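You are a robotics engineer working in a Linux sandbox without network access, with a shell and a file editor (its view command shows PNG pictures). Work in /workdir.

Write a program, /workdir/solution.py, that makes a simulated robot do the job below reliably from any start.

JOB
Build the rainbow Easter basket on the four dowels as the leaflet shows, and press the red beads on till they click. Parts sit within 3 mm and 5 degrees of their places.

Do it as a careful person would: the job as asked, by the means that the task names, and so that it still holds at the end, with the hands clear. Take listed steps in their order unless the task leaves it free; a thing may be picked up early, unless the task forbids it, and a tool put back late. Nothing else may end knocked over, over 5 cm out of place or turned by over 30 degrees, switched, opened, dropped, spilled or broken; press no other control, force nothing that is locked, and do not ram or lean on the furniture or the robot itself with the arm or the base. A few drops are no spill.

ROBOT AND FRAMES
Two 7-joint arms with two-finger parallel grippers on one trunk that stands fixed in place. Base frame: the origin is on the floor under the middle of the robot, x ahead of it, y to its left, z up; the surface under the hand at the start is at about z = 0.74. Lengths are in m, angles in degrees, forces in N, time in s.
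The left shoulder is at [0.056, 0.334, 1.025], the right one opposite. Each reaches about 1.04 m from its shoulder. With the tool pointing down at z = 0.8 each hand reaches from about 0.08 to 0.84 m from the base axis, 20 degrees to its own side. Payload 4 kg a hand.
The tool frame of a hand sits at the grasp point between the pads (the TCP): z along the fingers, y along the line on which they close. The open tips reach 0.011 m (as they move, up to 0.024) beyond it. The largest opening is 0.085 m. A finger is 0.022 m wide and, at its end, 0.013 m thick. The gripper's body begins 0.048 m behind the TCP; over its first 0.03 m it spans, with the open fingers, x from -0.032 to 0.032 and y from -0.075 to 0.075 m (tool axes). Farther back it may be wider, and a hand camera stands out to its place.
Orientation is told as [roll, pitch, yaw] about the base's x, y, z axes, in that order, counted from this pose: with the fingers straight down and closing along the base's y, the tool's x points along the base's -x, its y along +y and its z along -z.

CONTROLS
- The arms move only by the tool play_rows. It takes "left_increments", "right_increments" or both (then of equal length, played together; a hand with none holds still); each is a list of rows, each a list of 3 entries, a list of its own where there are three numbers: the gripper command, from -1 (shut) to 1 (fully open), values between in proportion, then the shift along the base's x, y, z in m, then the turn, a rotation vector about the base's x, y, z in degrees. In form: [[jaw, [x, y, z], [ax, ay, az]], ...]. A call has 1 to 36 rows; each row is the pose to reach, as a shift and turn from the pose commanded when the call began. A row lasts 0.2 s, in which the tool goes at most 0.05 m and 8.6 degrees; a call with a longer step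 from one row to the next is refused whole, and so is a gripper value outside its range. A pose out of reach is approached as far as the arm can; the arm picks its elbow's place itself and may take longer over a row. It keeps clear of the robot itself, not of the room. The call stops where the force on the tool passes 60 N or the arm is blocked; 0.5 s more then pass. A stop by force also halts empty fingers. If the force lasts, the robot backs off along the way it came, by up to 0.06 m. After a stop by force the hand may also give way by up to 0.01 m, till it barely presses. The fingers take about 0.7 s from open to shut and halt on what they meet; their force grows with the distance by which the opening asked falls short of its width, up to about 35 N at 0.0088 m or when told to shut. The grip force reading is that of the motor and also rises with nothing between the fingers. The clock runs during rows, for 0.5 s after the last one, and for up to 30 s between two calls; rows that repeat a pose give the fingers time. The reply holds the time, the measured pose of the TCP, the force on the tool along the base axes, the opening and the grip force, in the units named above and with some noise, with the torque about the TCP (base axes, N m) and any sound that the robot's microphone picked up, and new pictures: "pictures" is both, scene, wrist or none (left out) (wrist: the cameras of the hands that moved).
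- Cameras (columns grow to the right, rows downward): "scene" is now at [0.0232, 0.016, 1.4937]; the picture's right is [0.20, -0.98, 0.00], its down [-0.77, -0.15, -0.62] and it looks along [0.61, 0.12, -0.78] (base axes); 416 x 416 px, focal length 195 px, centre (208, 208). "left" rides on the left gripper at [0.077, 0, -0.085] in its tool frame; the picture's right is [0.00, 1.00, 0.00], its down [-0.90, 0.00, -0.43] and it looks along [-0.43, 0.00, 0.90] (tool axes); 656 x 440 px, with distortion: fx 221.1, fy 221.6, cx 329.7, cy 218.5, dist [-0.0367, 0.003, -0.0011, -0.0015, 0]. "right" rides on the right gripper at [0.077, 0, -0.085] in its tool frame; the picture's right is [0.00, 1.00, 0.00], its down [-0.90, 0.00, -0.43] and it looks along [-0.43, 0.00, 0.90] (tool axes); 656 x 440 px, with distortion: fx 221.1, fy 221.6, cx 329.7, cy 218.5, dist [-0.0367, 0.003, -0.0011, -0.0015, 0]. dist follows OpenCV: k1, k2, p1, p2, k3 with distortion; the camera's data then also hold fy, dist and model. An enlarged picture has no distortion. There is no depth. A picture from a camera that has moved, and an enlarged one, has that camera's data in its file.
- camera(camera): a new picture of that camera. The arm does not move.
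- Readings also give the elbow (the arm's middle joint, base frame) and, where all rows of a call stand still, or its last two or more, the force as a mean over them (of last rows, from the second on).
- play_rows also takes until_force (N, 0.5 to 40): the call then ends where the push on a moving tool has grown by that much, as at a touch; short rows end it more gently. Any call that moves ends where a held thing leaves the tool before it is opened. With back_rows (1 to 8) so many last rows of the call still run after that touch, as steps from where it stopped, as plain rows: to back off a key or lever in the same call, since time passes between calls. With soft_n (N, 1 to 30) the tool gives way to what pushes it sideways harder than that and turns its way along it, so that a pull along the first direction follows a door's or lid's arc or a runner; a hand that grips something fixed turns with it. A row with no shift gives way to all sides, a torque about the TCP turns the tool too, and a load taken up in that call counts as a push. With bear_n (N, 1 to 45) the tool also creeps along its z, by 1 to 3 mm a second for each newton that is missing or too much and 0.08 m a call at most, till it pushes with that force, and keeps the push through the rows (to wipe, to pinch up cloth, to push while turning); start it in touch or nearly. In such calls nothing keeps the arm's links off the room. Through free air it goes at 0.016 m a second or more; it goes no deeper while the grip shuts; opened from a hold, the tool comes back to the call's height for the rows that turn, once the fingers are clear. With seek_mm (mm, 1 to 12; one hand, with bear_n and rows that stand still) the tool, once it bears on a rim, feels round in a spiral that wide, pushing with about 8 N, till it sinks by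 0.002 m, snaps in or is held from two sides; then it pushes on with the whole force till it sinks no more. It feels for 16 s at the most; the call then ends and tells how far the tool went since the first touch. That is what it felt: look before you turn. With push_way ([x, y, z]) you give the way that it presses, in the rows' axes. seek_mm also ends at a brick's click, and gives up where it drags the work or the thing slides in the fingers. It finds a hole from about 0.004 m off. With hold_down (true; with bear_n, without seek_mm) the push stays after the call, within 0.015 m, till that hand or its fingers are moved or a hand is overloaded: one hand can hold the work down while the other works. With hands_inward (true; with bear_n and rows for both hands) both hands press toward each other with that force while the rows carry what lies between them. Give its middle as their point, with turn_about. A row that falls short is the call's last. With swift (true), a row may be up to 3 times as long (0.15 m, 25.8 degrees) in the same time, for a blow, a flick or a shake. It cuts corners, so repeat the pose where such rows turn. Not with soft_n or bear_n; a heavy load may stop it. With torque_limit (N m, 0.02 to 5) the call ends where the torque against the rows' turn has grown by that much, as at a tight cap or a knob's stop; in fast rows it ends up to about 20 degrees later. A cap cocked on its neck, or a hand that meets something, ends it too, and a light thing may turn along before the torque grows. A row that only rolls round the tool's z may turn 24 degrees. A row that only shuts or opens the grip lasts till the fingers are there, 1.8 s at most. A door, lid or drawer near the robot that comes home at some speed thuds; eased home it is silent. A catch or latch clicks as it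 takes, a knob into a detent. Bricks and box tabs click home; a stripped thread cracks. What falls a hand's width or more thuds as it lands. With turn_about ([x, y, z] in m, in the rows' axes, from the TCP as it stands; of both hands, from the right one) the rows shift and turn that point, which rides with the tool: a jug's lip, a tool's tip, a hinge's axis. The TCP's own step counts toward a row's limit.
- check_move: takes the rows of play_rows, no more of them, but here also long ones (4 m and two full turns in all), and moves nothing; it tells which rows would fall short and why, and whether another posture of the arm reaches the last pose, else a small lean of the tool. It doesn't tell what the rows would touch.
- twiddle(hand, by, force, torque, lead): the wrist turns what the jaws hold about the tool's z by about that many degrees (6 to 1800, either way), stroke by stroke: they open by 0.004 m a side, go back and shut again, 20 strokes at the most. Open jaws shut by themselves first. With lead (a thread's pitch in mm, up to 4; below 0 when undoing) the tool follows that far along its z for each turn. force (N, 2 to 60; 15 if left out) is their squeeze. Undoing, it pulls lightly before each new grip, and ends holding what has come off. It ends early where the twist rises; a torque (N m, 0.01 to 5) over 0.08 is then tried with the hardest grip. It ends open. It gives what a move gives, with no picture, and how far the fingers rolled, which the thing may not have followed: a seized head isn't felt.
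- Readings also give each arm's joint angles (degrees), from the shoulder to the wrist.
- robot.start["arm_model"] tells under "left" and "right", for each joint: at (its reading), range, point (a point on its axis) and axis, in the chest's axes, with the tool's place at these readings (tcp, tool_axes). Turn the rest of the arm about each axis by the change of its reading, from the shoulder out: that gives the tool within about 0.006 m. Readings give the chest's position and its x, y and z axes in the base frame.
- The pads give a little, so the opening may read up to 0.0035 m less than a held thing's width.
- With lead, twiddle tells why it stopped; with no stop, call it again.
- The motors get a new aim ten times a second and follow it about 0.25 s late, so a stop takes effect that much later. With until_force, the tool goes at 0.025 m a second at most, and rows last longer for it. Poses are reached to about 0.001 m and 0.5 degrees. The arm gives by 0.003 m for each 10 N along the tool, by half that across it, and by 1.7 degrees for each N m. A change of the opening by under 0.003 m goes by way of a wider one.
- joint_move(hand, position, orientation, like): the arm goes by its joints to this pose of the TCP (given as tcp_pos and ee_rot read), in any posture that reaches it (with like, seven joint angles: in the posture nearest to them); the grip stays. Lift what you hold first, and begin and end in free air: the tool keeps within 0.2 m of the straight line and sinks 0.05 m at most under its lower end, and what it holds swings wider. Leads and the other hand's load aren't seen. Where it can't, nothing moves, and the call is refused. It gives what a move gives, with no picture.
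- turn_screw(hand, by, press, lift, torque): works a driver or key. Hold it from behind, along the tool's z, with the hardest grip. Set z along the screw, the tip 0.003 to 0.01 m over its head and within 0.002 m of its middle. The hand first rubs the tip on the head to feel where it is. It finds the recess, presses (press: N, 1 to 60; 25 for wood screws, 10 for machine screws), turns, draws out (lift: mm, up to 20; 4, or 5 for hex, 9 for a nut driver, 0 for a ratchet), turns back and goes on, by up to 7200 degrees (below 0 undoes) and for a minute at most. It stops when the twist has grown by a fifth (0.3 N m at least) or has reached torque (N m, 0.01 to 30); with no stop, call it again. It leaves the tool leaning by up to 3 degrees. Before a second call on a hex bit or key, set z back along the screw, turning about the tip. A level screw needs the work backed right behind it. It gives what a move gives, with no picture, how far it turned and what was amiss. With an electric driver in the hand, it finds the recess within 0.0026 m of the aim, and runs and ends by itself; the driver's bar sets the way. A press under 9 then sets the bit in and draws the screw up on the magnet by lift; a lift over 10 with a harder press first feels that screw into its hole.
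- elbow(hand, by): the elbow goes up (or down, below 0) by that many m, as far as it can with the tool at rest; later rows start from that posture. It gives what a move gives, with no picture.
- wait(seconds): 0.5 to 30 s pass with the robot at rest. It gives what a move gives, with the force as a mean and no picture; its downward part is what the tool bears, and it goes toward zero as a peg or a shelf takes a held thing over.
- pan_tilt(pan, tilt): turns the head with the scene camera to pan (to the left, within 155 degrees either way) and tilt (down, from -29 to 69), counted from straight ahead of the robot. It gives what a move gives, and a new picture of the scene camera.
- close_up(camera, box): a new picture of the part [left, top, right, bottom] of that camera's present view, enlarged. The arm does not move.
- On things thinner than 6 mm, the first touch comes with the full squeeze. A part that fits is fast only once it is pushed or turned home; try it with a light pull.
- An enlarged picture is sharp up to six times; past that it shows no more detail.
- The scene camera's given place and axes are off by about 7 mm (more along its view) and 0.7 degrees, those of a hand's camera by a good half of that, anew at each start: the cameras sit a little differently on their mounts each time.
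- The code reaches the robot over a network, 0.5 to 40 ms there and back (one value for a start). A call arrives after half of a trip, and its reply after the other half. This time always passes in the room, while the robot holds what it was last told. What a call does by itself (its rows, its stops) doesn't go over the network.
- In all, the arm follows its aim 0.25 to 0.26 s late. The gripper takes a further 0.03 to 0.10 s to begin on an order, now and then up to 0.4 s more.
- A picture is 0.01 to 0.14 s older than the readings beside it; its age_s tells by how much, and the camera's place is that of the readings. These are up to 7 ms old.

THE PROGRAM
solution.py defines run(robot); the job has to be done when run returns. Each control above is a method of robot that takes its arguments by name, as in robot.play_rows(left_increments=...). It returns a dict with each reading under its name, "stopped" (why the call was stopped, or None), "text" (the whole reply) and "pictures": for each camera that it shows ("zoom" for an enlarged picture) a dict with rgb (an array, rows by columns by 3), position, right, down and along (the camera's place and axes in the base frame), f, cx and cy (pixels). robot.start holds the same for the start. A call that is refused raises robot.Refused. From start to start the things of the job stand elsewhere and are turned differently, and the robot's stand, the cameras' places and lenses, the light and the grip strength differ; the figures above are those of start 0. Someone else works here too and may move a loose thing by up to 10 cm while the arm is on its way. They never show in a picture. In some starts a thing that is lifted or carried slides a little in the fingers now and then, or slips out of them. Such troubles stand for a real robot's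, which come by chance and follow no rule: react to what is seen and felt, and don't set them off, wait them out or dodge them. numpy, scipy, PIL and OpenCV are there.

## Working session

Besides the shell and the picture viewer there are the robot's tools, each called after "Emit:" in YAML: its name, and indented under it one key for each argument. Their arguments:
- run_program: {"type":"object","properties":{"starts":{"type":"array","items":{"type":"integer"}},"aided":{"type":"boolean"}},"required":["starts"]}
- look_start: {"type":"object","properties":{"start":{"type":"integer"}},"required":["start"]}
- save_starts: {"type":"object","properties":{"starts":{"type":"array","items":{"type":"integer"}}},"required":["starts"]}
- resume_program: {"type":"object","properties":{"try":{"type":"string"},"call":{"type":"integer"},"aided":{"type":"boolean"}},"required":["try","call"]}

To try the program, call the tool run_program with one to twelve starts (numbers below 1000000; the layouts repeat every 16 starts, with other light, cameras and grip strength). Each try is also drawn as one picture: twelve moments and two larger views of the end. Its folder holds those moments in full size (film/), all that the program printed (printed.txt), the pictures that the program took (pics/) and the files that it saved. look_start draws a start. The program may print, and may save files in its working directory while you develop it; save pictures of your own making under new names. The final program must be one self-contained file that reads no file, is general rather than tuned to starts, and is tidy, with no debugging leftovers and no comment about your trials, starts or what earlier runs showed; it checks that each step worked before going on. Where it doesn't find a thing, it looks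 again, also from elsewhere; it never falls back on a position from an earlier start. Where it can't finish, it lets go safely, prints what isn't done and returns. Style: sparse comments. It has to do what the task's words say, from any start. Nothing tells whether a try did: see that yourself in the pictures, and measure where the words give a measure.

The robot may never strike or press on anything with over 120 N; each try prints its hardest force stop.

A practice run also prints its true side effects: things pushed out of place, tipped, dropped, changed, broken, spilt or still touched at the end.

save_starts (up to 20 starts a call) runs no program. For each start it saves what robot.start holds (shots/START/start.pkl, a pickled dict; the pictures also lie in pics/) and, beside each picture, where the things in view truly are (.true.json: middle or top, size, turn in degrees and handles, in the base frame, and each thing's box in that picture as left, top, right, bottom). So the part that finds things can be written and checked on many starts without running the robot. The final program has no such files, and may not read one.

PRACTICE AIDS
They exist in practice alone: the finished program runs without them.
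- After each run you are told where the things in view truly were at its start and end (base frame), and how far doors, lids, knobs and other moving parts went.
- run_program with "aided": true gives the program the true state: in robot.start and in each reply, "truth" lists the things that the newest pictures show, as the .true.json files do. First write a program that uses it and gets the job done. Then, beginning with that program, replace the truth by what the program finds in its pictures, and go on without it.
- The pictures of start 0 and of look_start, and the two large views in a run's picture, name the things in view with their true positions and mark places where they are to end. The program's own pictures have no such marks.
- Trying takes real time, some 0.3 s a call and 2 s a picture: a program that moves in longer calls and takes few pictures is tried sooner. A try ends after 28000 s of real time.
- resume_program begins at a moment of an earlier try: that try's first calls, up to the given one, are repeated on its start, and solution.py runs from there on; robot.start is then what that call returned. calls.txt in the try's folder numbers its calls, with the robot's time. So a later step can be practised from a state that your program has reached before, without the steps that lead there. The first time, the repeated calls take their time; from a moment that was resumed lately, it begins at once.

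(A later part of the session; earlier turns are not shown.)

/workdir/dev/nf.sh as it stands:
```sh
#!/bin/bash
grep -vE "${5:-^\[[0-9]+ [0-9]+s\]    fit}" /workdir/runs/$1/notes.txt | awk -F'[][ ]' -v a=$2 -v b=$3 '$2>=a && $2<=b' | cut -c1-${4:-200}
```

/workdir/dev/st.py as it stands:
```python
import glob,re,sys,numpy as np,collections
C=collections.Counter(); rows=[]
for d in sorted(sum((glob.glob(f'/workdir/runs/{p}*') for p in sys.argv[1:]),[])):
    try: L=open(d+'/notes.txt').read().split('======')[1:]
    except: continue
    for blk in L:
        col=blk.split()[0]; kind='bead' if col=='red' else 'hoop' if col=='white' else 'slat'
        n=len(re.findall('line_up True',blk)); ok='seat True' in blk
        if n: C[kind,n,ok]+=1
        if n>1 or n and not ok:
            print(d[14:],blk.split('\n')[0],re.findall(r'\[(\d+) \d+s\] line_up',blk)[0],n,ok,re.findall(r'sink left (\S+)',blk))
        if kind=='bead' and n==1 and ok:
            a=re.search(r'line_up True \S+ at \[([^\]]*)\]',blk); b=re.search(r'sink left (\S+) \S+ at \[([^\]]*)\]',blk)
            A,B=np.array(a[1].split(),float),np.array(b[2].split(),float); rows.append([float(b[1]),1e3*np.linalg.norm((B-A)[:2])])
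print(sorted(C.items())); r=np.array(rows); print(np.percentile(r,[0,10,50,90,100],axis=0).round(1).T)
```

Emit:
run_program:
  starts: [128,129,130,131,132,133,134,135,136,137,138,140]

```text
start 128: the program ran to its end; ended at 1093 s after 756 calls; force stops 0; side effects: none; picture: runs/021_start128/film.png
truly, at the start (base frame, m): dowel base middle [0.505, 0.126, 0.794], turned -90.0 degrees; basket slat middle [0.664, -0.252, 0.752], turned 53.0 degrees; basket slat middle [0.555, 0.326, 0.752], turned -88.0 degrees; basket slat middle [0.665, -0.073, 0.752], turned -90.0 degrees; basket slat middle [0.657, 0.242, 0.752], turned -171.0 degrees; basket slat middle [0.467, 0.527, 0.752], turned -147.0 degrees; basket slat middle [0.611, -0.074, 0.752], turned -92.0 degrees; basket slat middle [0.638, 0.519, 0.752], turned 19.0 degrees; basket slat middle [0.719, -0.073, 0.752], turned -88.0 degrees; basket slat middle [0.509, -0.284, 0.752], turned -3.0 degrees; basket slat middle [0.466, 0.321, 0.752], turned 58.0 degrees; basket slat middle [0.542, -0.034, 0.752], turned -59.0 degrees; basket slat middle [0.65, 0.401, 0.752], turned -97.0 degrees; basket hoop middle [0.712, 0.114, 0.792], turned -69.0 degrees; wooden bead middle [0.605, 0.335, 0.757], turned -150.0 degrees; wooden bead middle [0.692, 0.433, 0.757], turned 69.0 degrees
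truly, at the end (base frame, m): dowel base middle [0.508, 0.129, 0.794], turned -88.0 degrees; basket slat middle [0.453, 0.128, 0.772], turned 92.0 degrees; basket slat middle [0.562, 0.131, 0.772], turned -89.0 degrees; basket slat middle [0.509, 0.075, 0.781], turned -178.0 degrees; basket slat middle [0.506, 0.184, 0.781], turned -179.0 degrees; basket slat middle [0.563, 0.131, 0.79], turned 92.0 degrees; basket slat middle [0.453, 0.128, 0.79], turned -88.0 degrees; basket slat middle [0.506, 0.185, 0.799], turned 2.0 degrees; basket slat middle [0.509, 0.074, 0.799], turned -178.0 degrees; basket slat middle [0.453, 0.127, 0.808], turned 92.0 degrees; basket slat middle [0.563, 0.131, 0.808], turned -88.0 degrees; basket slat middle [0.509, 0.075, 0.817], turned 2.0 degrees; basket slat middle [0.506, 0.184, 0.817], turned -178.0 degrees; basket hoop middle [0.508, 0.129, 0.866], turned -88.0 degrees; wooden bead middle [0.451, 0.182, 0.839], turned 147.0 degrees; wooden bead middle [0.561, 0.186, 0.839], turned -31.0 degrees
Trying again: the red bead does not lie in the fingers as it should.
Trying again: the red bead does not go on its dowels.
Trying again: the red bead slipped out of the fingers.
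time 1093 calls 756 troubles 3

start 129: the program ran to its end; ended at 1042 s after 729 calls; force stops 0; side effects: none; picture: runs/021_start129/film.png
truly, at the start (base frame, m): dowel base middle [0.452, 0.075, 0.794], turned -90.0 degrees; basket slat middle [0.433, -0.195, 0.752], turned 10.0 degrees; basket slat middle [0.488, 0.254, 0.752], turned 89.0 degrees; basket slat middle [0.735, 0.069, 0.744], turned 94.0 degrees; basket slat middle [0.666, 0.299, 0.752], turned -84.0 degrees; basket slat middle [0.404, 0.251, 0.752], turned -81.0 degrees; basket slat middle [0.557, -0.125, 0.752], turned -92.0 degrees; basket slat middle [0.557, 0.275, 0.752], turned -92.0 degrees; basket slat middle [0.542, -0.325, 0.752], turned -6.0 degrees; basket slat middle [0.692, -0.097, 0.752], turned 77.0 degrees; basket slat middle [0.449, 0.275, 0.752], turned -90.0 degrees; basket slat middle [0.347, -0.085, 0.749], turned 88.0 degrees; basket slat middle [0.407, 0.465, 0.752], turned -125.0 degrees; basket hoop middle [0.625, 0.075, 0.792], turned -90.0 degrees; wooden bead middle [0.716, 0.207, 0.749], turned -16.0 degrees; wooden bead middle [0.546, 0.476, 0.757], turned 89.0 degrees
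truly, at the end (base frame, m): dowel base middle [0.452, 0.074, 0.794], turned -89.0 degrees; basket slat middle [0.507, 0.075, 0.772], turned 91.0 degrees; basket slat middle [0.398, 0.073, 0.772], turned 91.0 degrees; basket slat middle [0.451, 0.128, 0.781], turned 1.0 degrees; basket slat middle [0.453, 0.019, 0.781], turned 1.0 degrees; basket slat middle [0.507, 0.074, 0.79], turned -89.0 degrees; basket slat middle [0.397, 0.073, 0.79], turned -89.0 degrees; basket slat middle [0.452, 0.128, 0.799], turned 1.0 degrees; basket slat middle [0.453, 0.019, 0.799], turned 1.0 degrees; basket slat middle [0.398, 0.074, 0.808], turned 91.0 degrees; basket slat middle [0.506, 0.074, 0.808], turned -89.0 degrees; basket slat middle [0.453, 0.018, 0.817], turned 1.0 degrees; basket slat middle [0.451, 0.128, 0.817], turned -179.0 degrees; basket hoop middle [0.452, 0.073, 0.866], turned -89.0 degrees; wooden bead middle [0.396, 0.128, 0.839], turned -78.0 degrees; wooden bead middle [0.506, 0.129, 0.839], turned -17.0 degrees
Trying again: the red bead slipped out of the fingers.
time 1042 calls 729 troubles 1

start 130: the program ran to its end; ended at 882 s after 606 calls; force stops 0; side effects: none; picture: runs/021_start130/film.png
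truly, at the start (base frame, m): dowel base middle [0.302, 0.075, 0.794], turned -90.0 degrees; basket slat middle [0.299, -0.125, 0.752], turned -90.0 degrees; basket slat middle [0.408, 0.449, 0.752], turned -135.0 degrees; basket slat middle [0.422, -0.263, 0.752], turned -91.0 degrees; basket slat middle [0.498, 0.334, 0.752], turned 84.0 degrees; basket slat middle [0.286, 0.395, 0.752], turned -128.0 degrees; basket slat middle [0.581, -0.005, 0.744], turned -88.0 degrees; basket slat middle [0.407, 0.308, 0.752], turned -78.0 degrees; basket slat middle [0.564, -0.212, 0.751], turned 34.0 degrees; basket slat middle [0.245, -0.125, 0.752], turned -92.0 degrees; basket slat middle [0.195, 0.306, 0.744], turned 92.0 degrees; basket slat middle [0.366, -0.223, 0.752], turned 74.0 degrees; basket slat middle [0.564, 0.298, 0.744], turned -89.0 degrees; basket hoop middle [0.483, 0.038, 0.792], turned -4.0 degrees; wooden bead middle [0.304, 0.297, 0.757], turned -49.0 degrees; wooden bead middle [0.441, 0.17, 0.757], turned 171.0 degrees
truly, at the end (base frame, m): dowel base middle [0.302, 0.075, 0.794], turned -89.0 degrees; basket slat middle [0.357, 0.077, 0.772], turned -89.0 degrees; basket slat middle [0.247, 0.075, 0.772], turned 91.0 degrees; basket slat middle [0.301, 0.13, 0.781], turned 1.0 degrees; basket slat middle [0.356, 0.077, 0.79], turned 91.0 degrees; basket slat middle [0.247, 0.075, 0.79], turned 91.0 degrees; basket slat middle [0.302, 0.13, 0.799], turned 1.0 degrees; basket slat middle [0.303, 0.02, 0.799], turned 1.0 degrees; basket slat middle [0.248, 0.075, 0.808], turned -89.0 degrees; basket slat middle [0.357, 0.076, 0.808], turned 91.0 degrees; basket slat middle [0.303, 0.021, 0.817], turned 1.0 degrees; basket slat middle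 [0.301, 0.13, 0.817], turned -179.0 degrees; basket hoop middle [0.302, 0.076, 0.866], turned 91.0 degrees; wooden bead middle [0.356, 0.131, 0.839], turned 14.0 degrees; wooden bead middle [0.246, 0.13, 0.839], turned 112.0 degrees; wooden bead middle [0.248, 0.02, 0.839], turned -5.0 degrees
time 882 calls 606 troubles 0

start 131: the program ran to its end; ended at 747 s after 541 calls; force stops 0; side effects: none; picture: runs/021_start131/film.png
truly, at the start (base frame, m): dowel base middle [0.348, 0.039, 0.794], turned -164.0 degrees; basket slat middle [0.362, -0.138, 0.752], turned -90.0 degrees; basket slat middle [0.426, 0.277, 0.752], turned 94.0 degrees; basket slat middle [0.409, -0.324, 0.752], turned 4.0 degrees; basket slat middle [0.596, 0.271, 0.752], turned -112.0 degrees; basket slat middle [0.294, 0.226, 0.752], turned 91.0 degrees; basket slat middle [0.47, -0.139, 0.752], turned -92.0 degrees; basket slat middle [0.36, 0.432, 0.752], turned 138.0 degrees; basket slat middle [0.596, -0.173, 0.752], turned -74.0 degrees; basket slat middle [0.292, -0.232, 0.752], turned 79.0 degrees; basket slat middle [0.364, 0.262, 0.752], turned -90.0 degrees; basket slat middle [0.416, -0.139, 0.752], turned -88.0 degrees; basket slat middle [0.526, 0.261, 0.752], turned -90.0 degrees; basket hoop middle [0.57, 0.048, 0.792], turned -177.0 degrees; wooden bead middle [0.243, 0.398, 0.749], turned 67.0 degrees; wooden bead middle [0.499, 0.41, 0.757], turned -4.0 degrees
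truly, at the end (base frame, m): dowel base middle [0.347, 0.039, 0.794], turned -163.0 degrees; basket slat middle [0.295, 0.023, 0.772], turned -73.0 degrees; basket slat middle [0.399, 0.054, 0.772], turned 107.0 degrees; basket slat middle [0.399, 0.055, 0.79], turned 107.0 degrees; basket slat middle [0.295, 0.023, 0.79], turned -73.0 degrees; basket slat middle [0.33, 0.091, 0.799], turned -163.0 degrees; basket slat middle [0.362, -0.014, 0.799], turned -163.0 degrees; basket slat middle [0.294, 0.022, 0.808], turned 106.0 degrees; basket slat middle [0.399, 0.055, 0.808], turned -73.0 degrees; basket slat middle [0.362, -0.014, 0.817], turned -163.0 degrees; basket slat middle [0.331, 0.091, 0.817], turned 17.0 degrees; basket hoop middle [0.346, 0.039, 0.866], turned -73.0 degrees; wooden bead middle [0.278, 0.076, 0.839], turned 159.0 degrees; wooden bead middle [0.384, 0.107, 0.839], turned -93.0 degrees; wooden bead middle [0.31, -0.03, 0.839], turned 127.0 degrees; blue t-shirt middle [0.361, -0.638, 0.763]
time 747 calls 541 troubles 0

start 132: the program ran to its end; ended at 905 s after 666 calls; force stops 0; side effects: none; picture: runs/021_start132/film.png
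truly, at the start (base frame, m): dowel base middle [0.425, 0.062, 0.794], turned 82.0 degrees; basket slat middle [0.698, -0.068, 0.752], turned 140.0 degrees; basket slat middle [0.606, 0.407, 0.752], turned -174.0 degrees; basket slat middle [0.57, -0.296, 0.752], turned -76.0 degrees; basket slat middle [0.667, 0.295, 0.752], turned 73.0 degrees; basket slat middle [0.398, 0.313, 0.752], turned -95.0 degrees; basket slat middle [0.557, -0.125, 0.752], turned -92.0 degrees; basket slat middle [0.409, 0.415, 0.752], turned -8.0 degrees; basket slat middle [0.693, -0.21, 0.752], turned 112.0 degrees; basket slat middle [0.419, -0.114, 0.752], turned -91.0 degrees; basket slat middle [0.598, 0.466, 0.752], turned -15.0 degrees; basket slat middle [0.434, -0.351, 0.751], turned -16.0 degrees; basket slat middle [0.611, 0.275, 0.752], turned -90.0 degrees; basket hoop middle [0.624, 0.103, 0.792], turned 105.0 degrees; wooden bead middle [0.47, 0.197, 0.757], turned -25.0 degrees; wooden bead middle [0.457, 0.471, 0.757], turned 180.0 degrees
truly, at the end (base frame, m): dowel base middle [0.422, 0.063, 0.794], turned 84.0 degrees; basket slat middle [0.476, 0.057, 0.772], turned -96.0 degrees; basket slat middle [0.368, 0.069, 0.772], turned 84.0 degrees; basket slat middle [0.415, 0.01, 0.781], turned -6.0 degrees; basket slat middle [0.427, 0.118, 0.781], turned -6.0 degrees; basket slat middle [0.476, 0.058, 0.79], turned -96.0 degrees; basket slat middle [0.366, 0.07, 0.79], turned -96.0 degrees; basket slat middle [0.428, 0.117, 0.799], turned -6.0 degrees; basket slat middle [0.415, 0.008, 0.799], turned 174.0 degrees; basket slat middle [0.476, 0.058, 0.808], turned -96.0 degrees; basket slat middle [0.368, 0.069, 0.808], turned -96.0 degrees; basket slat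 middle [0.415, 0.009, 0.817], turned -6.0 degrees; basket slat middle [0.428, 0.118, 0.817], turned -6.0 degrees; basket hoop middle [0.421, 0.063, 0.866], turned 84.0 degrees; wooden bead middle [0.482, 0.112, 0.839], turned -26.0 degrees; wooden bead middle [0.373, 0.124, 0.839], turned 79.0 degrees
Trying again: the green slat has moved.
time 905 calls 666 troubles 1

start 133: the program ran to its end; ended at 874 s after 641 calls; force stops 0; side effects: none; picture: runs/021_start133/film.png
truly, at the start (base frame, m): dowel base middle [0.402, 0.125, 0.794], turned -90.0 degrees; basket slat middle [0.399, -0.075, 0.752], turned -90.0 degrees; basket slat middle [0.562, 0.471, 0.752], turned 139.0 degrees; basket slat middle [0.561, -0.075, 0.752], turned -90.0 degrees; basket slat middle [0.691, 0.246, 0.744], turned -73.0 degrees; basket slat middle [0.469, 0.284, 0.752], turned 76.0 degrees; basket slat middle [0.335, -0.276, 0.752], turned -72.0 degrees; basket slat middle [0.449, 0.543, 0.752], turned 89.0 degrees; basket slat middle [0.489, -0.281, 0.752], turned -1.0 degrees; basket slat middle [0.345, -0.075, 0.752], turned -92.0 degrees; basket slat middle [0.399, 0.325, 0.752], turned -90.0 degrees; basket slat middle [0.501, -0.035, 0.752], turned -107.0 degrees; basket slat middle [0.561, 0.325, 0.752], turned -90.0 degrees; basket hoop middle [0.575, 0.125, 0.792], turned -90.0 degrees; wooden bead middle [0.421, 0.432, 0.757], turned -166.0 degrees; wooden bead middle [0.294, 0.384, 0.749], turned -102.0 degrees
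truly, at the end (base frame, m): dowel base middle [0.402, 0.125, 0.794], turned -89.0 degrees; basket slat middle [0.456, 0.126, 0.772], turned -89.0 degrees; basket slat middle [0.347, 0.124, 0.772], turned 91.0 degrees; basket slat middle [0.403, 0.07, 0.781], turned 1.0 degrees; basket slat middle [0.401, 0.179, 0.781], turned 1.0 degrees; basket slat middle [0.457, 0.126, 0.79], turned -89.0 degrees; basket slat middle [0.347, 0.124, 0.79], turned 91.0 degrees; basket slat middle [0.401, 0.18, 0.799], turned 1.0 degrees; basket slat middle [0.403, 0.07, 0.799], turned 1.0 degrees; basket slat middle [0.347, 0.124, 0.808], turned -89.0 degrees; basket slat middle [0.457, 0.127, 0.808], turned -89.0 degrees; basket slat middle [0.402, 0.071, 0.817], turned -179.0 degrees; basket slat middle [0.402, 0.18, 0.817], turned 1.0 degrees; basket hoop middle [0.402, 0.125, 0.866], turned -89.0 degrees; wooden bead middle [0.456, 0.181, 0.839], turned 89.0 degrees; wooden bead middle [0.346, 0.179, 0.839], turned 155.0 degrees
Trying again: the orange slat slipped out of the fingers.
time 874 calls 641 troubles 1

start 134: the program ran to its end; ended at 945 s after 660 calls; force stops 0; side effects: none; picture: runs/021_start134/film.png
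truly, at the start (base frame, m): dowel base middle [0.417, 0.206, 0.794], turned -173.0 degrees; basket slat middle [0.471, -0.027, 0.752], turned -84.0 degrees; basket slat middle [0.411, 0.542, 0.752], turned -176.0 degrees; basket slat middle [0.611, -0.025, 0.752], turned -90.0 degrees; basket slat middle [0.637, 0.52, 0.752], turned 8.0 degrees; basket slat middle [0.395, 0.375, 0.752], turned -92.0 degrees; basket slat middle [0.744, 0.086, 0.744], turned -78.0 degrees; basket slat middle [0.676, 0.325, 0.752], turned -114.0 degrees; basket slat middle [0.662, -0.048, 0.752], turned -92.0 degrees; basket slat middle [0.353, -0.154, 0.75], turned 85.0 degrees; basket slat middle [0.449, 0.375, 0.752], turned -90.0 degrees; basket slat middle [0.536, -0.213, 0.752], turned -156.0 degrees; basket slat middle [0.707, 0.46, 0.752], turned -178.0 degrees; basket hoop middle [0.625, 0.175, 0.792], turned -90.0 degrees; wooden bead middle [0.564, 0.435, 0.757], turned -41.0 degrees; wooden bead middle [0.441, 0.478, 0.757], turned -140.0 degrees
truly, at the end (base frame, m): dowel base middle [0.417, 0.206, 0.794], turned -172.0 degrees; basket slat middle [0.364, 0.199, 0.772], turned -82.0 degrees; basket slat middle [0.472, 0.214, 0.772], turned 98.0 degrees; basket slat middle [0.426, 0.152, 0.781], turned 8.0 degrees; basket slat middle [0.409, 0.261, 0.781], turned 8.0 degrees; basket slat middle [0.472, 0.213, 0.79], turned 98.0 degrees; basket slat middle [0.364, 0.199, 0.79], turned -82.0 degrees; basket slat middle [0.41, 0.26, 0.799], turned -172.0 degrees; basket slat middle [0.425, 0.152, 0.799], turned -172.0 degrees; basket slat middle [0.363, 0.199, 0.808], turned -81.0 degrees; basket slat middle [0.472, 0.214, 0.808], turned 98.0 degrees; basket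 slat middle [0.425, 0.152, 0.817], turned -172.0 degrees; basket slat middle [0.41, 0.26, 0.817], turned -172.0 degrees; basket hoop middle [0.417, 0.205, 0.866], turned -82.0 degrees; wooden bead middle [0.355, 0.253, 0.839], turned -125.0 degrees; wooden bead middle [0.464, 0.268, 0.839], turned 122.0 degrees
Trying again: the fingers missed the orange slat.
time 945 calls 660 troubles 1

start 135: the program ran to its end; ended at 804 s after 573 calls; force stops 0; side effects: none; picture: runs/021_start135/film.png
truly, at the start (base frame, m): dowel base middle [0.381, 0.2, 0.794], turned 80.0 degrees; basket slat middle [0.367, -0.195, 0.752], turned -150.0 degrees; basket slat middle [0.453, 0.376, 0.752], turned -88.0 degrees; basket slat middle [0.686, 0.264, 0.744], turned 85.0 degrees; basket slat middle [0.622, 0.482, 0.752], turned -7.0 degrees; basket slat middle [0.322, 0.433, 0.752], turned 65.0 degrees; basket slat middle [0.507, -0.024, 0.752], turned -92.0 degrees; basket slat middle [0.677, 0.432, 0.75], turned -174.0 degrees; basket slat middle [0.615, -0.113, 0.752], turned 168.0 degrees; basket slat middle [0.545, 0.021, 0.752], turned -94.0 degrees; basket slat middle [0.399, 0.376, 0.752], turned -90.0 degrees; basket slat middle [0.45, 0.026, 0.752], turned 81.0 degrees; basket slat middle [0.513, 0.37, 0.752], turned -114.0 degrees; basket hoop middle [0.575, 0.176, 0.792], turned -90.0 degrees; wooden bead middle [0.523, 0.479, 0.757], turned 178.0 degrees; wooden bead middle [0.471, 0.594, 0.757], turned -89.0 degrees
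truly, at the end (base frame, m): dowel base middle [0.38, 0.199, 0.794], turned 80.0 degrees; basket slat middle [0.433, 0.19, 0.772], turned -100.0 degrees; basket slat middle [0.325, 0.208, 0.772], turned 80.0 degrees; basket slat middle [0.371, 0.144, 0.781], turned -10.0 degrees; basket slat middle [0.326, 0.208, 0.79], turned -99.0 degrees; basket slat middle [0.435, 0.189, 0.79], turned -100.0 degrees; basket slat middle [0.37, 0.145, 0.799], turned 170.0 degrees; basket slat middle [0.434, 0.189, 0.808], turned -99.0 degrees; basket slat middle [0.326, 0.208, 0.808], turned 80.0 degrees; basket slat middle [0.37, 0.144, 0.817], turned 170.0 degrees; basket slat middle [0.389, 0.254, 0.817], turned 170.0 degrees; basket hoop middle [0.38, 0.199, 0.866], turned -100.0 degrees; wooden bead middle [0.443, 0.244, 0.839], turned -139.0 degrees; wooden bead middle [0.335, 0.262, 0.839], turned 173.0 degrees; wooden bead middle [0.425, 0.136, 0.839], turned 17.0 degrees; blue t-shirt middle [0.411, -0.538, 0.763]
time 804 calls 573 troubles 0

start 136: the program ran to its end; ended at 775 s after 543 calls; force stops 0; side effects: none; picture: runs/021_start136/film.png
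truly, at the start (base frame, m): dowel base middle [0.498, -0.03, 0.794], turned -87.0 degrees; basket slat middle [0.758, -0.287, 0.752], turned -167.0 degrees; basket slat middle [0.742, 0.201, 0.752], turned -42.0 degrees; basket slat middle [0.605, -0.306, 0.752], turned -169.0 degrees; basket slat middle [0.585, 0.416, 0.752], turned -176.0 degrees; basket slat middle [0.455, 0.34, 0.752], turned -92.0 degrees; basket slat middle [0.64, -0.178, 0.752], turned -89.0 degrees; basket slat middle [0.548, 0.276, 0.752], turned 91.0 degrees; basket slat middle [0.822, -0.225, 0.75], turned 11.0 degrees; basket slat middle [0.539, -0.178, 0.752], turned -168.0 degrees; basket slat middle [0.51, 0.215, 0.752], turned -87.0 degrees; basket slat middle [0.503, -0.398, 0.752], turned -24.0 degrees; basket slat middle [0.669, 0.351, 0.752], turned -12.0 degrees; basket hoop middle [0.713, 0.048, 0.792], turned 86.0 degrees; wooden bead middle [0.628, 0.208, 0.757], turned 64.0 degrees; wooden bead middle [0.397, 0.184, 0.749], turned 21.0 degrees
truly, at the end (base frame, m): dowel base middle [0.499, -0.029, 0.794], turned -87.0 degrees; basket slat middle [0.445, -0.032, 0.772], turned -87.0 degrees; basket slat middle [0.554, -0.026, 0.772], turned -87.0 degrees; basket slat middle [0.496, 0.025, 0.781], turned -177.0 degrees; basket slat middle [0.554, -0.027, 0.79], turned 93.0 degrees; basket slat middle [0.445, -0.032, 0.79], turned -87.0 degrees; basket slat middle [0.496, 0.025, 0.799], turned -177.0 degrees; basket slat middle [0.502, -0.084, 0.799], turned 3.0 degrees; basket slat middle [0.445, -0.032, 0.808], turned -87.0 degrees; basket slat middle [0.553, -0.026, 0.808], turned -87.0 degrees; basket slat middle [0.502, -0.084, 0.817], turned 3.0 degrees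; basket slat middle [0.496, 0.025, 0.817], turned 3.0 degrees; basket hoop middle [0.499, -0.03, 0.866], turned 93.0 degrees; wooden bead middle [0.551, 0.028, 0.839], turned -14.0 degrees; wooden bead middle [0.441, 0.023, 0.839], turned -21.0 degrees; wooden bead middle [0.447, -0.087, 0.839], turned 43.0 degrees
time 774 calls 543 troubles 0

start 137: the program ran to its end; ended at 1046 s after 766 calls; force stops 0; side effects: none; picture: runs/021_start137/film.png
truly, at the start (base frame, m): dowel base middle [0.35, 0.071, 0.794], turned -91.0 degrees; basket slat middle [0.342, -0.128, 0.752], turned -91.0 degrees; basket slat middle [0.399, 0.31, 0.752], turned 87.0 degrees; basket slat middle [0.51, -0.015, 0.752], turned 6.0 degrees; basket slat middle [0.567, 0.267, 0.752], turned -89.0 degrees; basket slat middle [0.528, 0.442, 0.752], turned 114.0 degrees; basket slat middle [0.379, -0.347, 0.752], turned -96.0 degrees; basket slat middle [0.459, 0.269, 0.752], turned -93.0 degrees; basket slat middle [0.509, -0.128, 0.752], turned -16.0 degrees; basket slat middle [0.288, -0.127, 0.752], turned -93.0 degrees; basket slat middle [0.351, 0.272, 0.752], turned -91.0 degrees; basket slat middle [0.396, -0.13, 0.752], turned -89.0 degrees; basket slat middle [0.513, 0.268, 0.752], turned -91.0 degrees; basket hoop middle [0.577, 0.109, 0.792], turned -174.0 degrees; wooden bead middle [0.448, 0.372, 0.757], turned 137.0 degrees; wooden bead middle [0.28, 0.296, 0.757], turned -147.0 degrees
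truly, at the end (base frame, m): dowel base middle [0.343, 0.065, 0.794], turned -90.0 degrees; basket slat middle [0.398, 0.065, 0.772], turned -90.0 degrees; basket slat middle [0.288, 0.065, 0.772], turned 90.0 degrees; basket slat middle [0.289, 0.066, 0.79], turned 90.0 degrees; basket slat middle [0.398, 0.065, 0.79], turned -90.0 degrees; basket slat middle [0.343, 0.011, 0.799], turned 0.0 degrees; basket slat middle [0.398, 0.065, 0.808], turned -90.0 degrees; basket slat middle [0.288, 0.066, 0.808], turned -90.0 degrees; basket slat middle [0.343, 0.01, 0.817], turned 179.0 degrees; basket slat middle [0.343, 0.12, 0.817], turned 0.0 degrees; basket hoop middle [0.343, 0.065, 0.866], turned -90.0 degrees; wooden bead middle [0.288, 0.121, 0.839], turned 62.0 degrees; wooden bead middle [0.398, 0.12, 0.839], turned -87.0 degrees; wooden bead middle [0.398, 0.01, 0.839], turned 21.0 degrees; blue t-shirt middle [0.36, -0.638, 0.763]; checked napkin middle [0.565, -0.601, 0.755]
Trying again: the red bead does not go on its dowels.
Trying again: the red bead does not go on its dowels.
time 1046 calls 766 troubles 2

start 138: the program ran to its end; ended at 1246 s after 831 calls; force stops 0; side effects: none; picture: runs/021_start138/film.png
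truly, at the start (base frame, m): dowel base middle [0.411, 0.105, 0.794], turned 95.0 degrees; basket slat middle [0.359, -0.095, 0.752], turned -13.0 degrees; basket slat middle [0.467, 0.338, 0.752], turned -80.0 degrees; basket slat middle [0.561, -0.069, 0.752], turned -91.0 degrees; basket slat middle [0.439, 0.536, 0.752], turned -140.0 degrees; basket slat middle [0.352, 0.334, 0.752], turned -93.0 degrees; basket slat middle [0.482, -0.11, 0.752], turned -88.0 degrees; basket slat middle [0.662, 0.327, 0.751], turned 97.0 degrees; basket slat middle [0.655, -0.157, 0.749], turned 89.0 degrees; basket slat middle [0.41, -0.286, 0.752], turned 170.0 degrees; basket slat middle [0.406, 0.333, 0.752], turned -91.0 degrees; basket slat middle [0.563, -0.233, 0.752], turned -118.0 degrees; basket slat middle [0.568, 0.331, 0.752], turned -91.0 degrees; basket hoop middle [0.619, 0.147, 0.792], turned 70.0 degrees; wooden bead middle [0.344, 0.493, 0.757], turned 0.0 degrees; wooden bead middle [0.541, 0.49, 0.757], turned 23.0 degrees
truly, at the end (base frame, m): dowel base middle [0.412, 0.107, 0.794], turned 96.0 degrees; basket slat middle [0.358, 0.101, 0.772], turned -84.0 degrees; basket slat middle [0.467, 0.113, 0.772], turned -84.0 degrees; basket slat middle [0.418, 0.053, 0.781], turned 6.0 degrees; basket slat middle [0.406, 0.162, 0.781], turned -174.0 degrees; basket slat middle [0.467, 0.113, 0.79], turned 96.0 degrees; basket slat middle [0.358, 0.102, 0.79], turned -84.0 degrees; basket slat middle [0.418, 0.052, 0.799], turned -174.0 degrees; basket slat middle [0.407, 0.161, 0.799], turned 6.0 degrees; basket slat middle [0.358, 0.102, 0.808], turned -84.0 degrees; basket slat middle [0.467, 0.113, 0.808], turned 96.0 degrees; basket slat middle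 [0.419, 0.052, 0.817], turned -174.0 degrees; basket slat middle [0.407, 0.161, 0.817], turned -174.0 degrees; basket hoop middle [0.413, 0.107, 0.866], turned 96.0 degrees; wooden bead middle [0.461, 0.167, 0.839], turned -113.0 degrees; wooden bead middle [0.352, 0.156, 0.839], turned -44.0 degrees
Trying again: the yellow slat is not where it was seen.
Trying again: the fingers missed the yellow slat.
Trying again: the yellow slat slipped out of the fingers.
Trying again: the red bead does not lie in the fingers as it should.
time 1246 calls 831 troubles 4

start 140: the program ran to its end; ended at 1060 s after 702 calls; force stops 0; side effects: none; picture: runs/021_start140/film.png
truly, at the start (base frame, m): dowel base middle [0.528, 0.06, 0.794], turned 174.0 degrees; basket slat middle [0.404, 0.044, 0.749], turned -90.0 degrees; basket slat middle [0.553, 0.275, 0.752], turned -88.0 degrees; basket slat middle [0.661, -0.125, 0.752], turned -90.0 degrees; basket slat middle [0.715, 0.275, 0.752], turned -88.0 degrees; basket slat middle [0.495, 0.501, 0.749], turned 0.0 degrees; basket slat middle [0.581, -0.108, 0.752], turned 46.0 degrees; basket slat middle [0.601, 0.304, 0.752], turned -93.0 degrees; basket slat middle [0.736, -0.189, 0.752], turned -53.0 degrees; basket slat middle [0.436, -0.176, 0.752], turned 98.0 degrees; basket slat middle [0.407, 0.256, 0.752], turned -74.0 degrees; basket slat middle [0.568, -0.281, 0.752], turned 51.0 degrees; basket slat middle [0.674, 0.417, 0.752], turned 89.0 degrees; basket hoop middle [0.719, 0.092, 0.792], turned -159.0 degrees; wooden bead middle [0.605, 0.453, 0.757], turned -149.0 degrees; wooden bead middle [0.786, 0.267, 0.749], turned 72.0 degrees
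truly, at the end (base frame, m): dowel base middle [0.528, 0.062, 0.794], turned 175.0 degrees; basket slat middle [0.583, 0.058, 0.772], turned -95.0 degrees; basket slat middle [0.474, 0.067, 0.772], turned -95.0 degrees; basket slat middle [0.523, 0.008, 0.781], turned 175.0 degrees; basket slat middle [0.534, 0.117, 0.781], turned -5.0 degrees; basket slat middle [0.473, 0.067, 0.79], turned -95.0 degrees; basket slat middle [0.583, 0.058, 0.79], turned 85.0 degrees; basket slat middle [0.533, 0.117, 0.799], turned 175.0 degrees; basket slat middle [0.523, 0.007, 0.799], turned -5.0 degrees; basket slat middle [0.583, 0.057, 0.808], turned 85.0 degrees; basket slat middle [0.474, 0.067, 0.808], turned -95.0 degrees; basket slat middle [0.524, 0.008, 0.817], turned -5.0 degrees; basket slat middle [0.534, 0.117, 0.817], turned -6.0 degrees; basket hoop middle [0.528, 0.063, 0.866], turned -95.0 degrees; wooden bead middle [0.479, 0.122, 0.839], turned 132.0 degrees; wooden bead middle [0.469, 0.012, 0.839], turned -15.0 degrees
Trying again: the purple slat is not where it was seen.
time 1060 calls 702 troubles 1
```

```bash
cd /workdir; cp -r src dev/src_021; ls runs/021_start128/film | tail -4; for s in 128 129 130 131 132 133 134 135 136 137 138 140; do echo -n "$s snaps $(grep -c 'snap' runs/021_start$s/notes.txt) thuds $(grep -c thud runs/021_start$s/notes.txt) short $(grep -c SHORT runs/021_start$s/notes.txt); "; done; echo; python dev/st.py 021; python - <<'E'
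import cv2
print(cv2.imread('runs/021_start128/film.png').shape)
E
```

```text
08_708s.png
09_835s.png
10_976s.png
11_1093s.png
128 snaps 4 thuds 0 short 0; 129 snaps 4 thuds 1 short 0; 130 snaps 4 thuds 0 short 0; 131 snaps 4 thuds 0 short 0; 132 snaps 4 thuds 0 short 0; 133 snaps 4 thuds 0 short 0; 134 snaps 4 thuds 0 short 0; 135 snaps 4 thuds 0 short 0; 136 snaps 4 thuds 0 short 0; 137 snaps 4 thuds 0 short 0; 138 snaps 4 thuds 0 short 0; 140 snaps 4 thuds 0 short 0; 
021_start128  red 15 603 3 False ['14.7', '14.6', '14.7']
021_start129  orange 8 342 2 True ['7.7', '0.1', '-0.1', '2.1']
021_start132  green 5 278 2 True ['8.3', '1.0', '-0.6', '1.9']
021_start132  red 13 559 2 True ['12.2', '2.9']
021_start133  yellow 6 271 2 True ['9.0', '0.9', '0.2', '2.1']
021_start133  pink 11 476 2 True ['7.7', '0.1', '-0.5', '1.9']
021_start134  blue 2 132 2 True ['8.4', '-0.3', '0.1', '2.0']
021_start137  red 14 529 2 True ['11.2', '2.6']
021_start137  red 15 564 3 False ['4.3', '4.9', '5.7', '8.5', '13.6']
021_start137  red 15 634 3 False ['2.9', '4.4', '2.6', '5.2', '2.9', '5.5']
[(('bead', 1, True), 46), (('bead', 2, True), 2), (('bead', 3, False), 3), (('hoop', 1, True), 12), (('slat', 1, True), 139), (('slat', 2, True), 5)]
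[[1.7 2.3 3.  3.4 3.6]
 [0.1 0.3 0.6 1.  1.5]]
(1000, 1280, 3)
```

View /workdir/runs/021_start137/film.png

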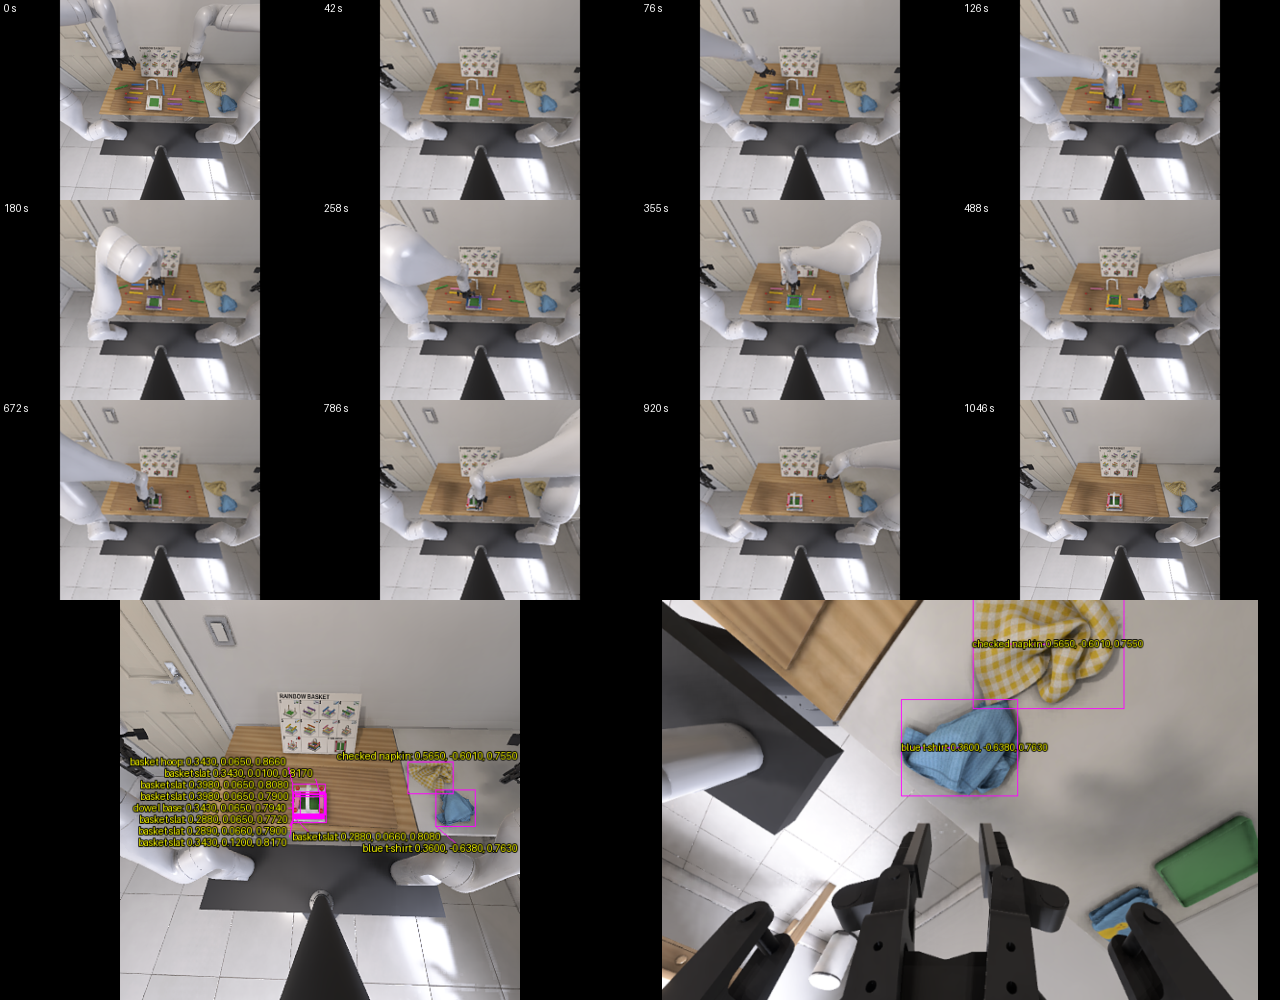

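```bash
cd /workdir; dev/nf.sh 021_start137 505 770 190 'survey|fit green base|fit (pink|orange|white)' | cut -c1-190 | head -90
```

```text
[508 684s]    fit red bead pics[505, 509] q=1.00 d=[ 2.4 -1.5  2.9] r=[ 0. -0. -0.]
[508 684s] grasp red bead [0.28   0.2958 0.7555] y0.0 rp[ 0. -0.] left direct=True lean[ 3. 12.] off0.006 bite5.6 room14 span0.0210 tw-4 0.8s
[512 689s]    fit red bead pics[513] q=0.99 d=[ 0.4  0.1 -0. ] r=[0.  0.  0.3]
[519 697s] shift left at [0.2783 0.2965 0.7763] F[-1.1 -0.1 -0.9] w0.0355 by [-0.004   0.0011 -0.0196]
[522 702s] pick True left at [0.3542 0.2981 0.8167] F[ 0.2 -0.8  0.2] w0.0209 hold z 0.0199 planned 0.0187
[526 706s]    fit red bead pics[527] q=0.88 d=[-0.1  0.  -0.5] r=[-0.  0. -0.]
[529 709s] line_up True left at [0.4025 0.1262 0.8717] F[ 0.2  0.1 -0.1] w0.0209 base [0.3476 0.0733 0.7674] y-1.2 rp[ 0. -0.] err[-0.1  0.3 12.6] tw66 lean[-8.3  8.7]
[530 713s] sink left 11.2 left at [0.4002 0.127  0.8663] F[-1.3 -0.6  0.2] w0.0209
[535 715s]    fit red bead pics[536] q=0.89 d=[-0.1  0.1  0.8] r=[ 0.  0. -0.]
[536 717s] line_up True left at [0.4023 0.1256 0.8706] F[-0.2  0.5  0.2] w0.0209 base [0.3477 0.0731 0.7674] y-1.2 rp[ 0. -0.] err[-0.4 -0.2 12.3] tw66 lean[-8.3  8.7]
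[537 722s]    reply: heard: snap
[537 722s] sink left 2.6 left at [0.403  0.1253 0.8569] F[-2.2  2.3  7.9] w0.0209
[539 724s] seat True
[541 725s]    fit red bead pics[542] q=1.00 d=[-0.2 -0.8 -0.9] r=[-0.  0. -0.]
[541 725s] ====== red 15
[541 725s] grasp red bead [ 0.4896 -0.2707  0.752 ] y0.0 rp[ 0. -0.] right direct=True lean[ 0. -0.] off-0.006 bite6.5 room14 span0.0210 tw-68 1.6s
[550 740s]    fit red bead pics[547, 551] q=0.99 d=[2.3 1.  4.4] r=[-0.  0. -0.]
[550 740s] grasp red bead [ 0.492  -0.2697  0.7555] y0.0 rp[ 0. -0.] right direct=True lean[ 0. -0.] off0.000 bite6.5 room14 span0.0210 tw7 0.8s
[553 746s]    fit red bead pics[554] q=1.00 d=[-0.8 -0.2 -0. ] r=[-0. -0.  0.]
[556 752s] shift right at [ 0.4911 -0.2701  0.7718] F[-0.2  0.   0. ] w0.0357 by [ 0.     -0.     -0.0216]
[559 755s] pick True right at [ 0.4898 -0.2711  0.814 ] F[-0.2 -0.6  0.8] w0.0204 hold z 0.0163 planned 0.0178
[563 761s]    fit red bead pics[564] q=0.97 d=[-0.3  0.1 -0.2] r=[-0. -0.  0.]
[564 762s] line_up True right at [0.292  0.018  0.8656] F[ 0.6  1.2 -1.1] w0.0204 base [0.348  0.0717 0.7674] y-0.9 rp[ 0. -0.] err[-0.3  0.1 11.2] tw18 lean[-0.1  0. ]
[565 767s] sink left 4.3 right at [0.2931 0.0203 0.8547] F[-0.4 -0.2  8.7] w0.0194
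[566 770s] sink left 4.9 right at [0.293  0.0205 0.8523] F[-1.6 -3.2 18.7] w0.0194
[571 772s]    fit red bead pics[572] q=0.97 d=[-1.1 -0.1  3.1] r=[-0. -0.  0.]
[577 778s] line_up True right at [0.2899 0.0143 0.8627] F[ 0.4  0.1 -0.2] w0.0194 base [0.3447 0.0675 0.7674] y-0.4 rp[ 0. -0.] err[-0.1  0.2 11.4] tw18 lean[-0.1 -0.3]
[578 782s] sink left 5.7 right at [0.2903 0.0154 0.853 ] F[ 1.1 -0.2  0.2] w0.0194
[579 785s] sink left 8.5 right at [0.2903 0.0153 0.8528] F[0.2 0.  1.3] w0.0194
[584 788s]    fit red bead pics[585] q=0.94 d=[ 0.5 -0.1  0.3] r=[-0. -0.  0.]
[585 790s] line_up True right at [0.2893 0.0109 0.8624] F[-0.2 -0.4 -0.5] w0.0194 base [0.344  0.0649 0.7674] y-0.2 rp[ 0. -0.] err[ 0.3 -0.2 11.4] tw19 lean[-0.1 -0.3]
[586 792s] sink left 13.6 right at [0.2913 0.0116 0.8606] F[0.2 1.  0.3] w0.0194
[587 793s] TROUBLE in seat the red bead does not go on its dowels
[587 793s] free_spot [ 0.3745 -0.1073  0.7722] lean[-0.  0.] 2.7s
[589 802s] shift right at [ 0.3728 -0.1084  0.7722] F[-0.8 -0.5  0.7] w0.0194 by [-0.    -0.    -0.027]
[592 805s] lay_down right at [ 0.3739 -0.1075  0.8115] F[-0.3  0.2 -0.2] w0.0302
[611 829s] ====== red 15
[611 829s] grasp red bead [ 0.3699 -0.109   0.752 ] y0.0 rp[ 0. -0.] right direct=True lean[  6. -10.] off-0.006 bite2.0 room14 span0.0210 tw-7 1.2s
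[618 840s]    fit red bead pics[616, 619] q=0.98 d=[-0.  -1.5  4.6] r=[-0. -0. -0.]
[618 840s] grasp red bead [ 0.3699 -0.1105  0.7555] y0.0 rp[ 0. -0.] right direct=True lean[ 0. -0.] off0.000 bite6.5 room14 span0.0210 tw-5 1.0s
[621 845s]    fit red bead pics[622] q=1.00 d=[-0.8 -0.1 -0. ] r=[ 0.   0.  -0.1]
[626 851s] shift right at [ 0.3695 -0.1089  0.7732] F[ 0.2 -0.6 -0.4] w0.0355 by [-0.      0.     -0.0201]
[629 854s] pick True right at [ 0.3702 -0.1099  0.8156] F[0.  0.3 0.4] w0.0196 hold z 0.0177 planned 0.0178
[633 859s]    fit red bead pics[634] q=0.96 d=[-1.3 -0.7  0.2] r=[-0. -0.  0.]
[634 860s] line_up True right at [0.2895 0.0112 0.8665] F[0.1 0.5 0.7] w0.0196 base [0.3438 0.0646 0.7674] y0.1 rp[ 0. -0.] err[ 0.3  0.3 11.2] tw19 lean[-0.1 -0.2]
[635 865s] sink left 2.9 right at [0.2905 0.0109 0.8542] F[-5.  -1.1  4.2] w0.0196
[636 867s] sink left 4.4 right at [0.2902 0.011  0.8527] F[-3.9 -3.2 11.6] w0.0196
[641 871s]    fit red bead pics[642] q=0.99 d=[-0.7  0.2  1.3] r=[-0. -0.  0.]
[647 877s] line_up True right at [0.2907 0.0111 0.8664] F[-0.1 -0.6 -0.4] w0.0196 base [0.3438 0.0644 0.7674] y0.4 rp[ 0. -0.] err[ 0.6  0.2 12.4] tw20 lean[ 0.  -0.2]
[648 882s] sink left 2.6 right at [0.2896 0.0112 0.8527] F[ 0.8 -1.2  5.1] w0.0196
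[649 884s] sink left 5.2 right at [0.2896 0.0113 0.8522] F[ 1.6 -5.8 17.8] w0.0196
[654 887s]    fit red bead pics[655] q=0.97 d=[ 0.2 -0.5  0.2] r=[ 0. -0. -0.]
[660 892s] line_up True right at [0.2883 0.0112 0.865 ] F[-0.1 -0.6 -0.1] w0.0196 base [0.3432 0.0637 0.7674] y-0.1 rp[ 0. -0.] err[-0.4  0.4 11.2] tw19 lean[-0.1  0. ]
[661 896s] sink left 2.9 right at [0.289  0.0107 0.8527] F[-0.6 -0.9  4.9] w0.0196
[662 899s] sink left 5.5 right at [0.289  0.0107 0.8523] F[-1.8 -3.6 15.3] w0.0196
[663 900s] TROUBLE in seat the red bead does not go on its dowels
[663 900s] free_spot [ 0.3755 -0.1067  0.7722] lean[-0.  0.] 2.5s
[665 908s] shift right at [ 0.3757 -0.1077  0.7721] F[-0.1 -0.1 -0.1] w0.0196 by [-0.     -0.     -0.0268]
[668 911s] lay_down right at [ 0.3763 -0.1077  0.8129] F[-0.5  0.4  0.4] w0.0303
[710 969s] ====== red 15
[710 969s] grasp red bead [ 0.4229 -0.2834  0.752 ] y0.0 rp[ 0. -0.] right direct=True lean[ 2. -6.] off-0.006 bite2.5 room14 span0.0210 tw8 1.5s
[717 978s]    fit red bead pics[714, 718] q=0.99 d=[-0.6  0.1  4.2] r=[-0. -0. -0.]
[717 978s] grasp red bead [ 0.4224 -0.2833  0.7555] y0.0 rp[ 0. -0.] right direct=True lean[ 0. -0.] off0.000 bite6.5 room14 span0.0210 tw7 0.7s
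[720 982s]    fit red bead pics[721] q=1.00 d=[-0.4 -0.1 -0. ] r=[-0. -0.  0.]
[724 988s] shift right at [ 0.4221 -0.2819  0.773 ] F[ 1.5 -0.2 -0.4] w0.0347 by [ 0.     -0.     -0.0201]
[727 991s] pick True right at [ 0.4223 -0.2819  0.8147] F[-0.2 -0.6 -0.4] w0.0201 hold z 0.0175 planned 0.0178
[731 996s]    fit red bead pics[732] q=0.96 d=[-0.5 -0.1  0.5] r=[ 0. -0. -0.]
[733 1000s] line_up True right at [0.2876 0.0102 0.8672] F[ 0.2 -0.6  0.2] w0.0201 base [0.343  0.0641 0.7674] y-0.3 rp[ 0. -0.] err[-0.1  0.3 12.4] tw18 lean[-0.2 -0.3]
[734 1004s]    reply: heard: snap
[734 1004s] sink left 3.4 right at [0.2873 0.0098 0.8542] F[ 0.4 -0.9 -0.8] w0.0201
[736 1006s] seat True
[738 1007s]    fit red bead pics[739] q=1.00 d=[-0.3  0.3 -0.5] r=[-0.  0.  0.]
[738 1007s] ====== red 16
[738 1007s] grasp red bead [ 0.3769 -0.1074  0.752 ] y0.0 rp[ 0. -0.] right direct=True lean[-3.  5.] off0.006 bite2.5 room14 span0.0210 tw-5 1.3s
[744 1013s]    fit red bead pics[742, 745] q=0.99 d=[-1.4 -0.9  3.9] r=[-0. -0.  0.]
[744 1013s] grasp red bead [ 0.3755 -0.1083  0.7555] y0.0 rp[ 0. -0.] right direct=True lean[ 0. -0.] off0.000 bite6.5 room14 span0.0210 tw-5 0.1s
[748 1018s]    fit red bead pics[749] q=1.00 d=[ 0.  0. -0.] r=[-0.   0.  -0.2]
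[752 1024s] shift right at [ 0.3738 -0.1098  0.7723] F[0.2 0.4 0. ] w0.0351 by [-0.     -0.     -0.0209]
[755 1027s] pick True right at [ 0.3729 -0.1065  0.8156] F[0.4 0.3 0.1] w0.0195 hold z 0.0168 planned 0.0178
[759 1031s]    fit red bead pics[760] q=0.92 d=[ 1.1  0.6 -0.1] r=[ 0. -0. -0.]
[760 1033s] line_up True right at [0.3973 0.008  0.8663] F[0.3 0.4 0.5] w0.0195 base [0.3428 0.0642 0.7674] y-0.4 rp[ 0. -0.] err[-0.1  0.4 11.6] tw45 lean[ 0.1 -0. ]
[761 1038s]    reply: heard: snap
[761 1038s] sink left 3.4 right at [0.3976 0.0074 0.8541] F[ 0.1 -1.4 -0.1] w0.0195
[763 1040s] seat True
[765 1040s]    fit red bead pics[766] q=1.00 d=[-0.2  0.1 -0.5] r=[0.  0.1 0. ]
```

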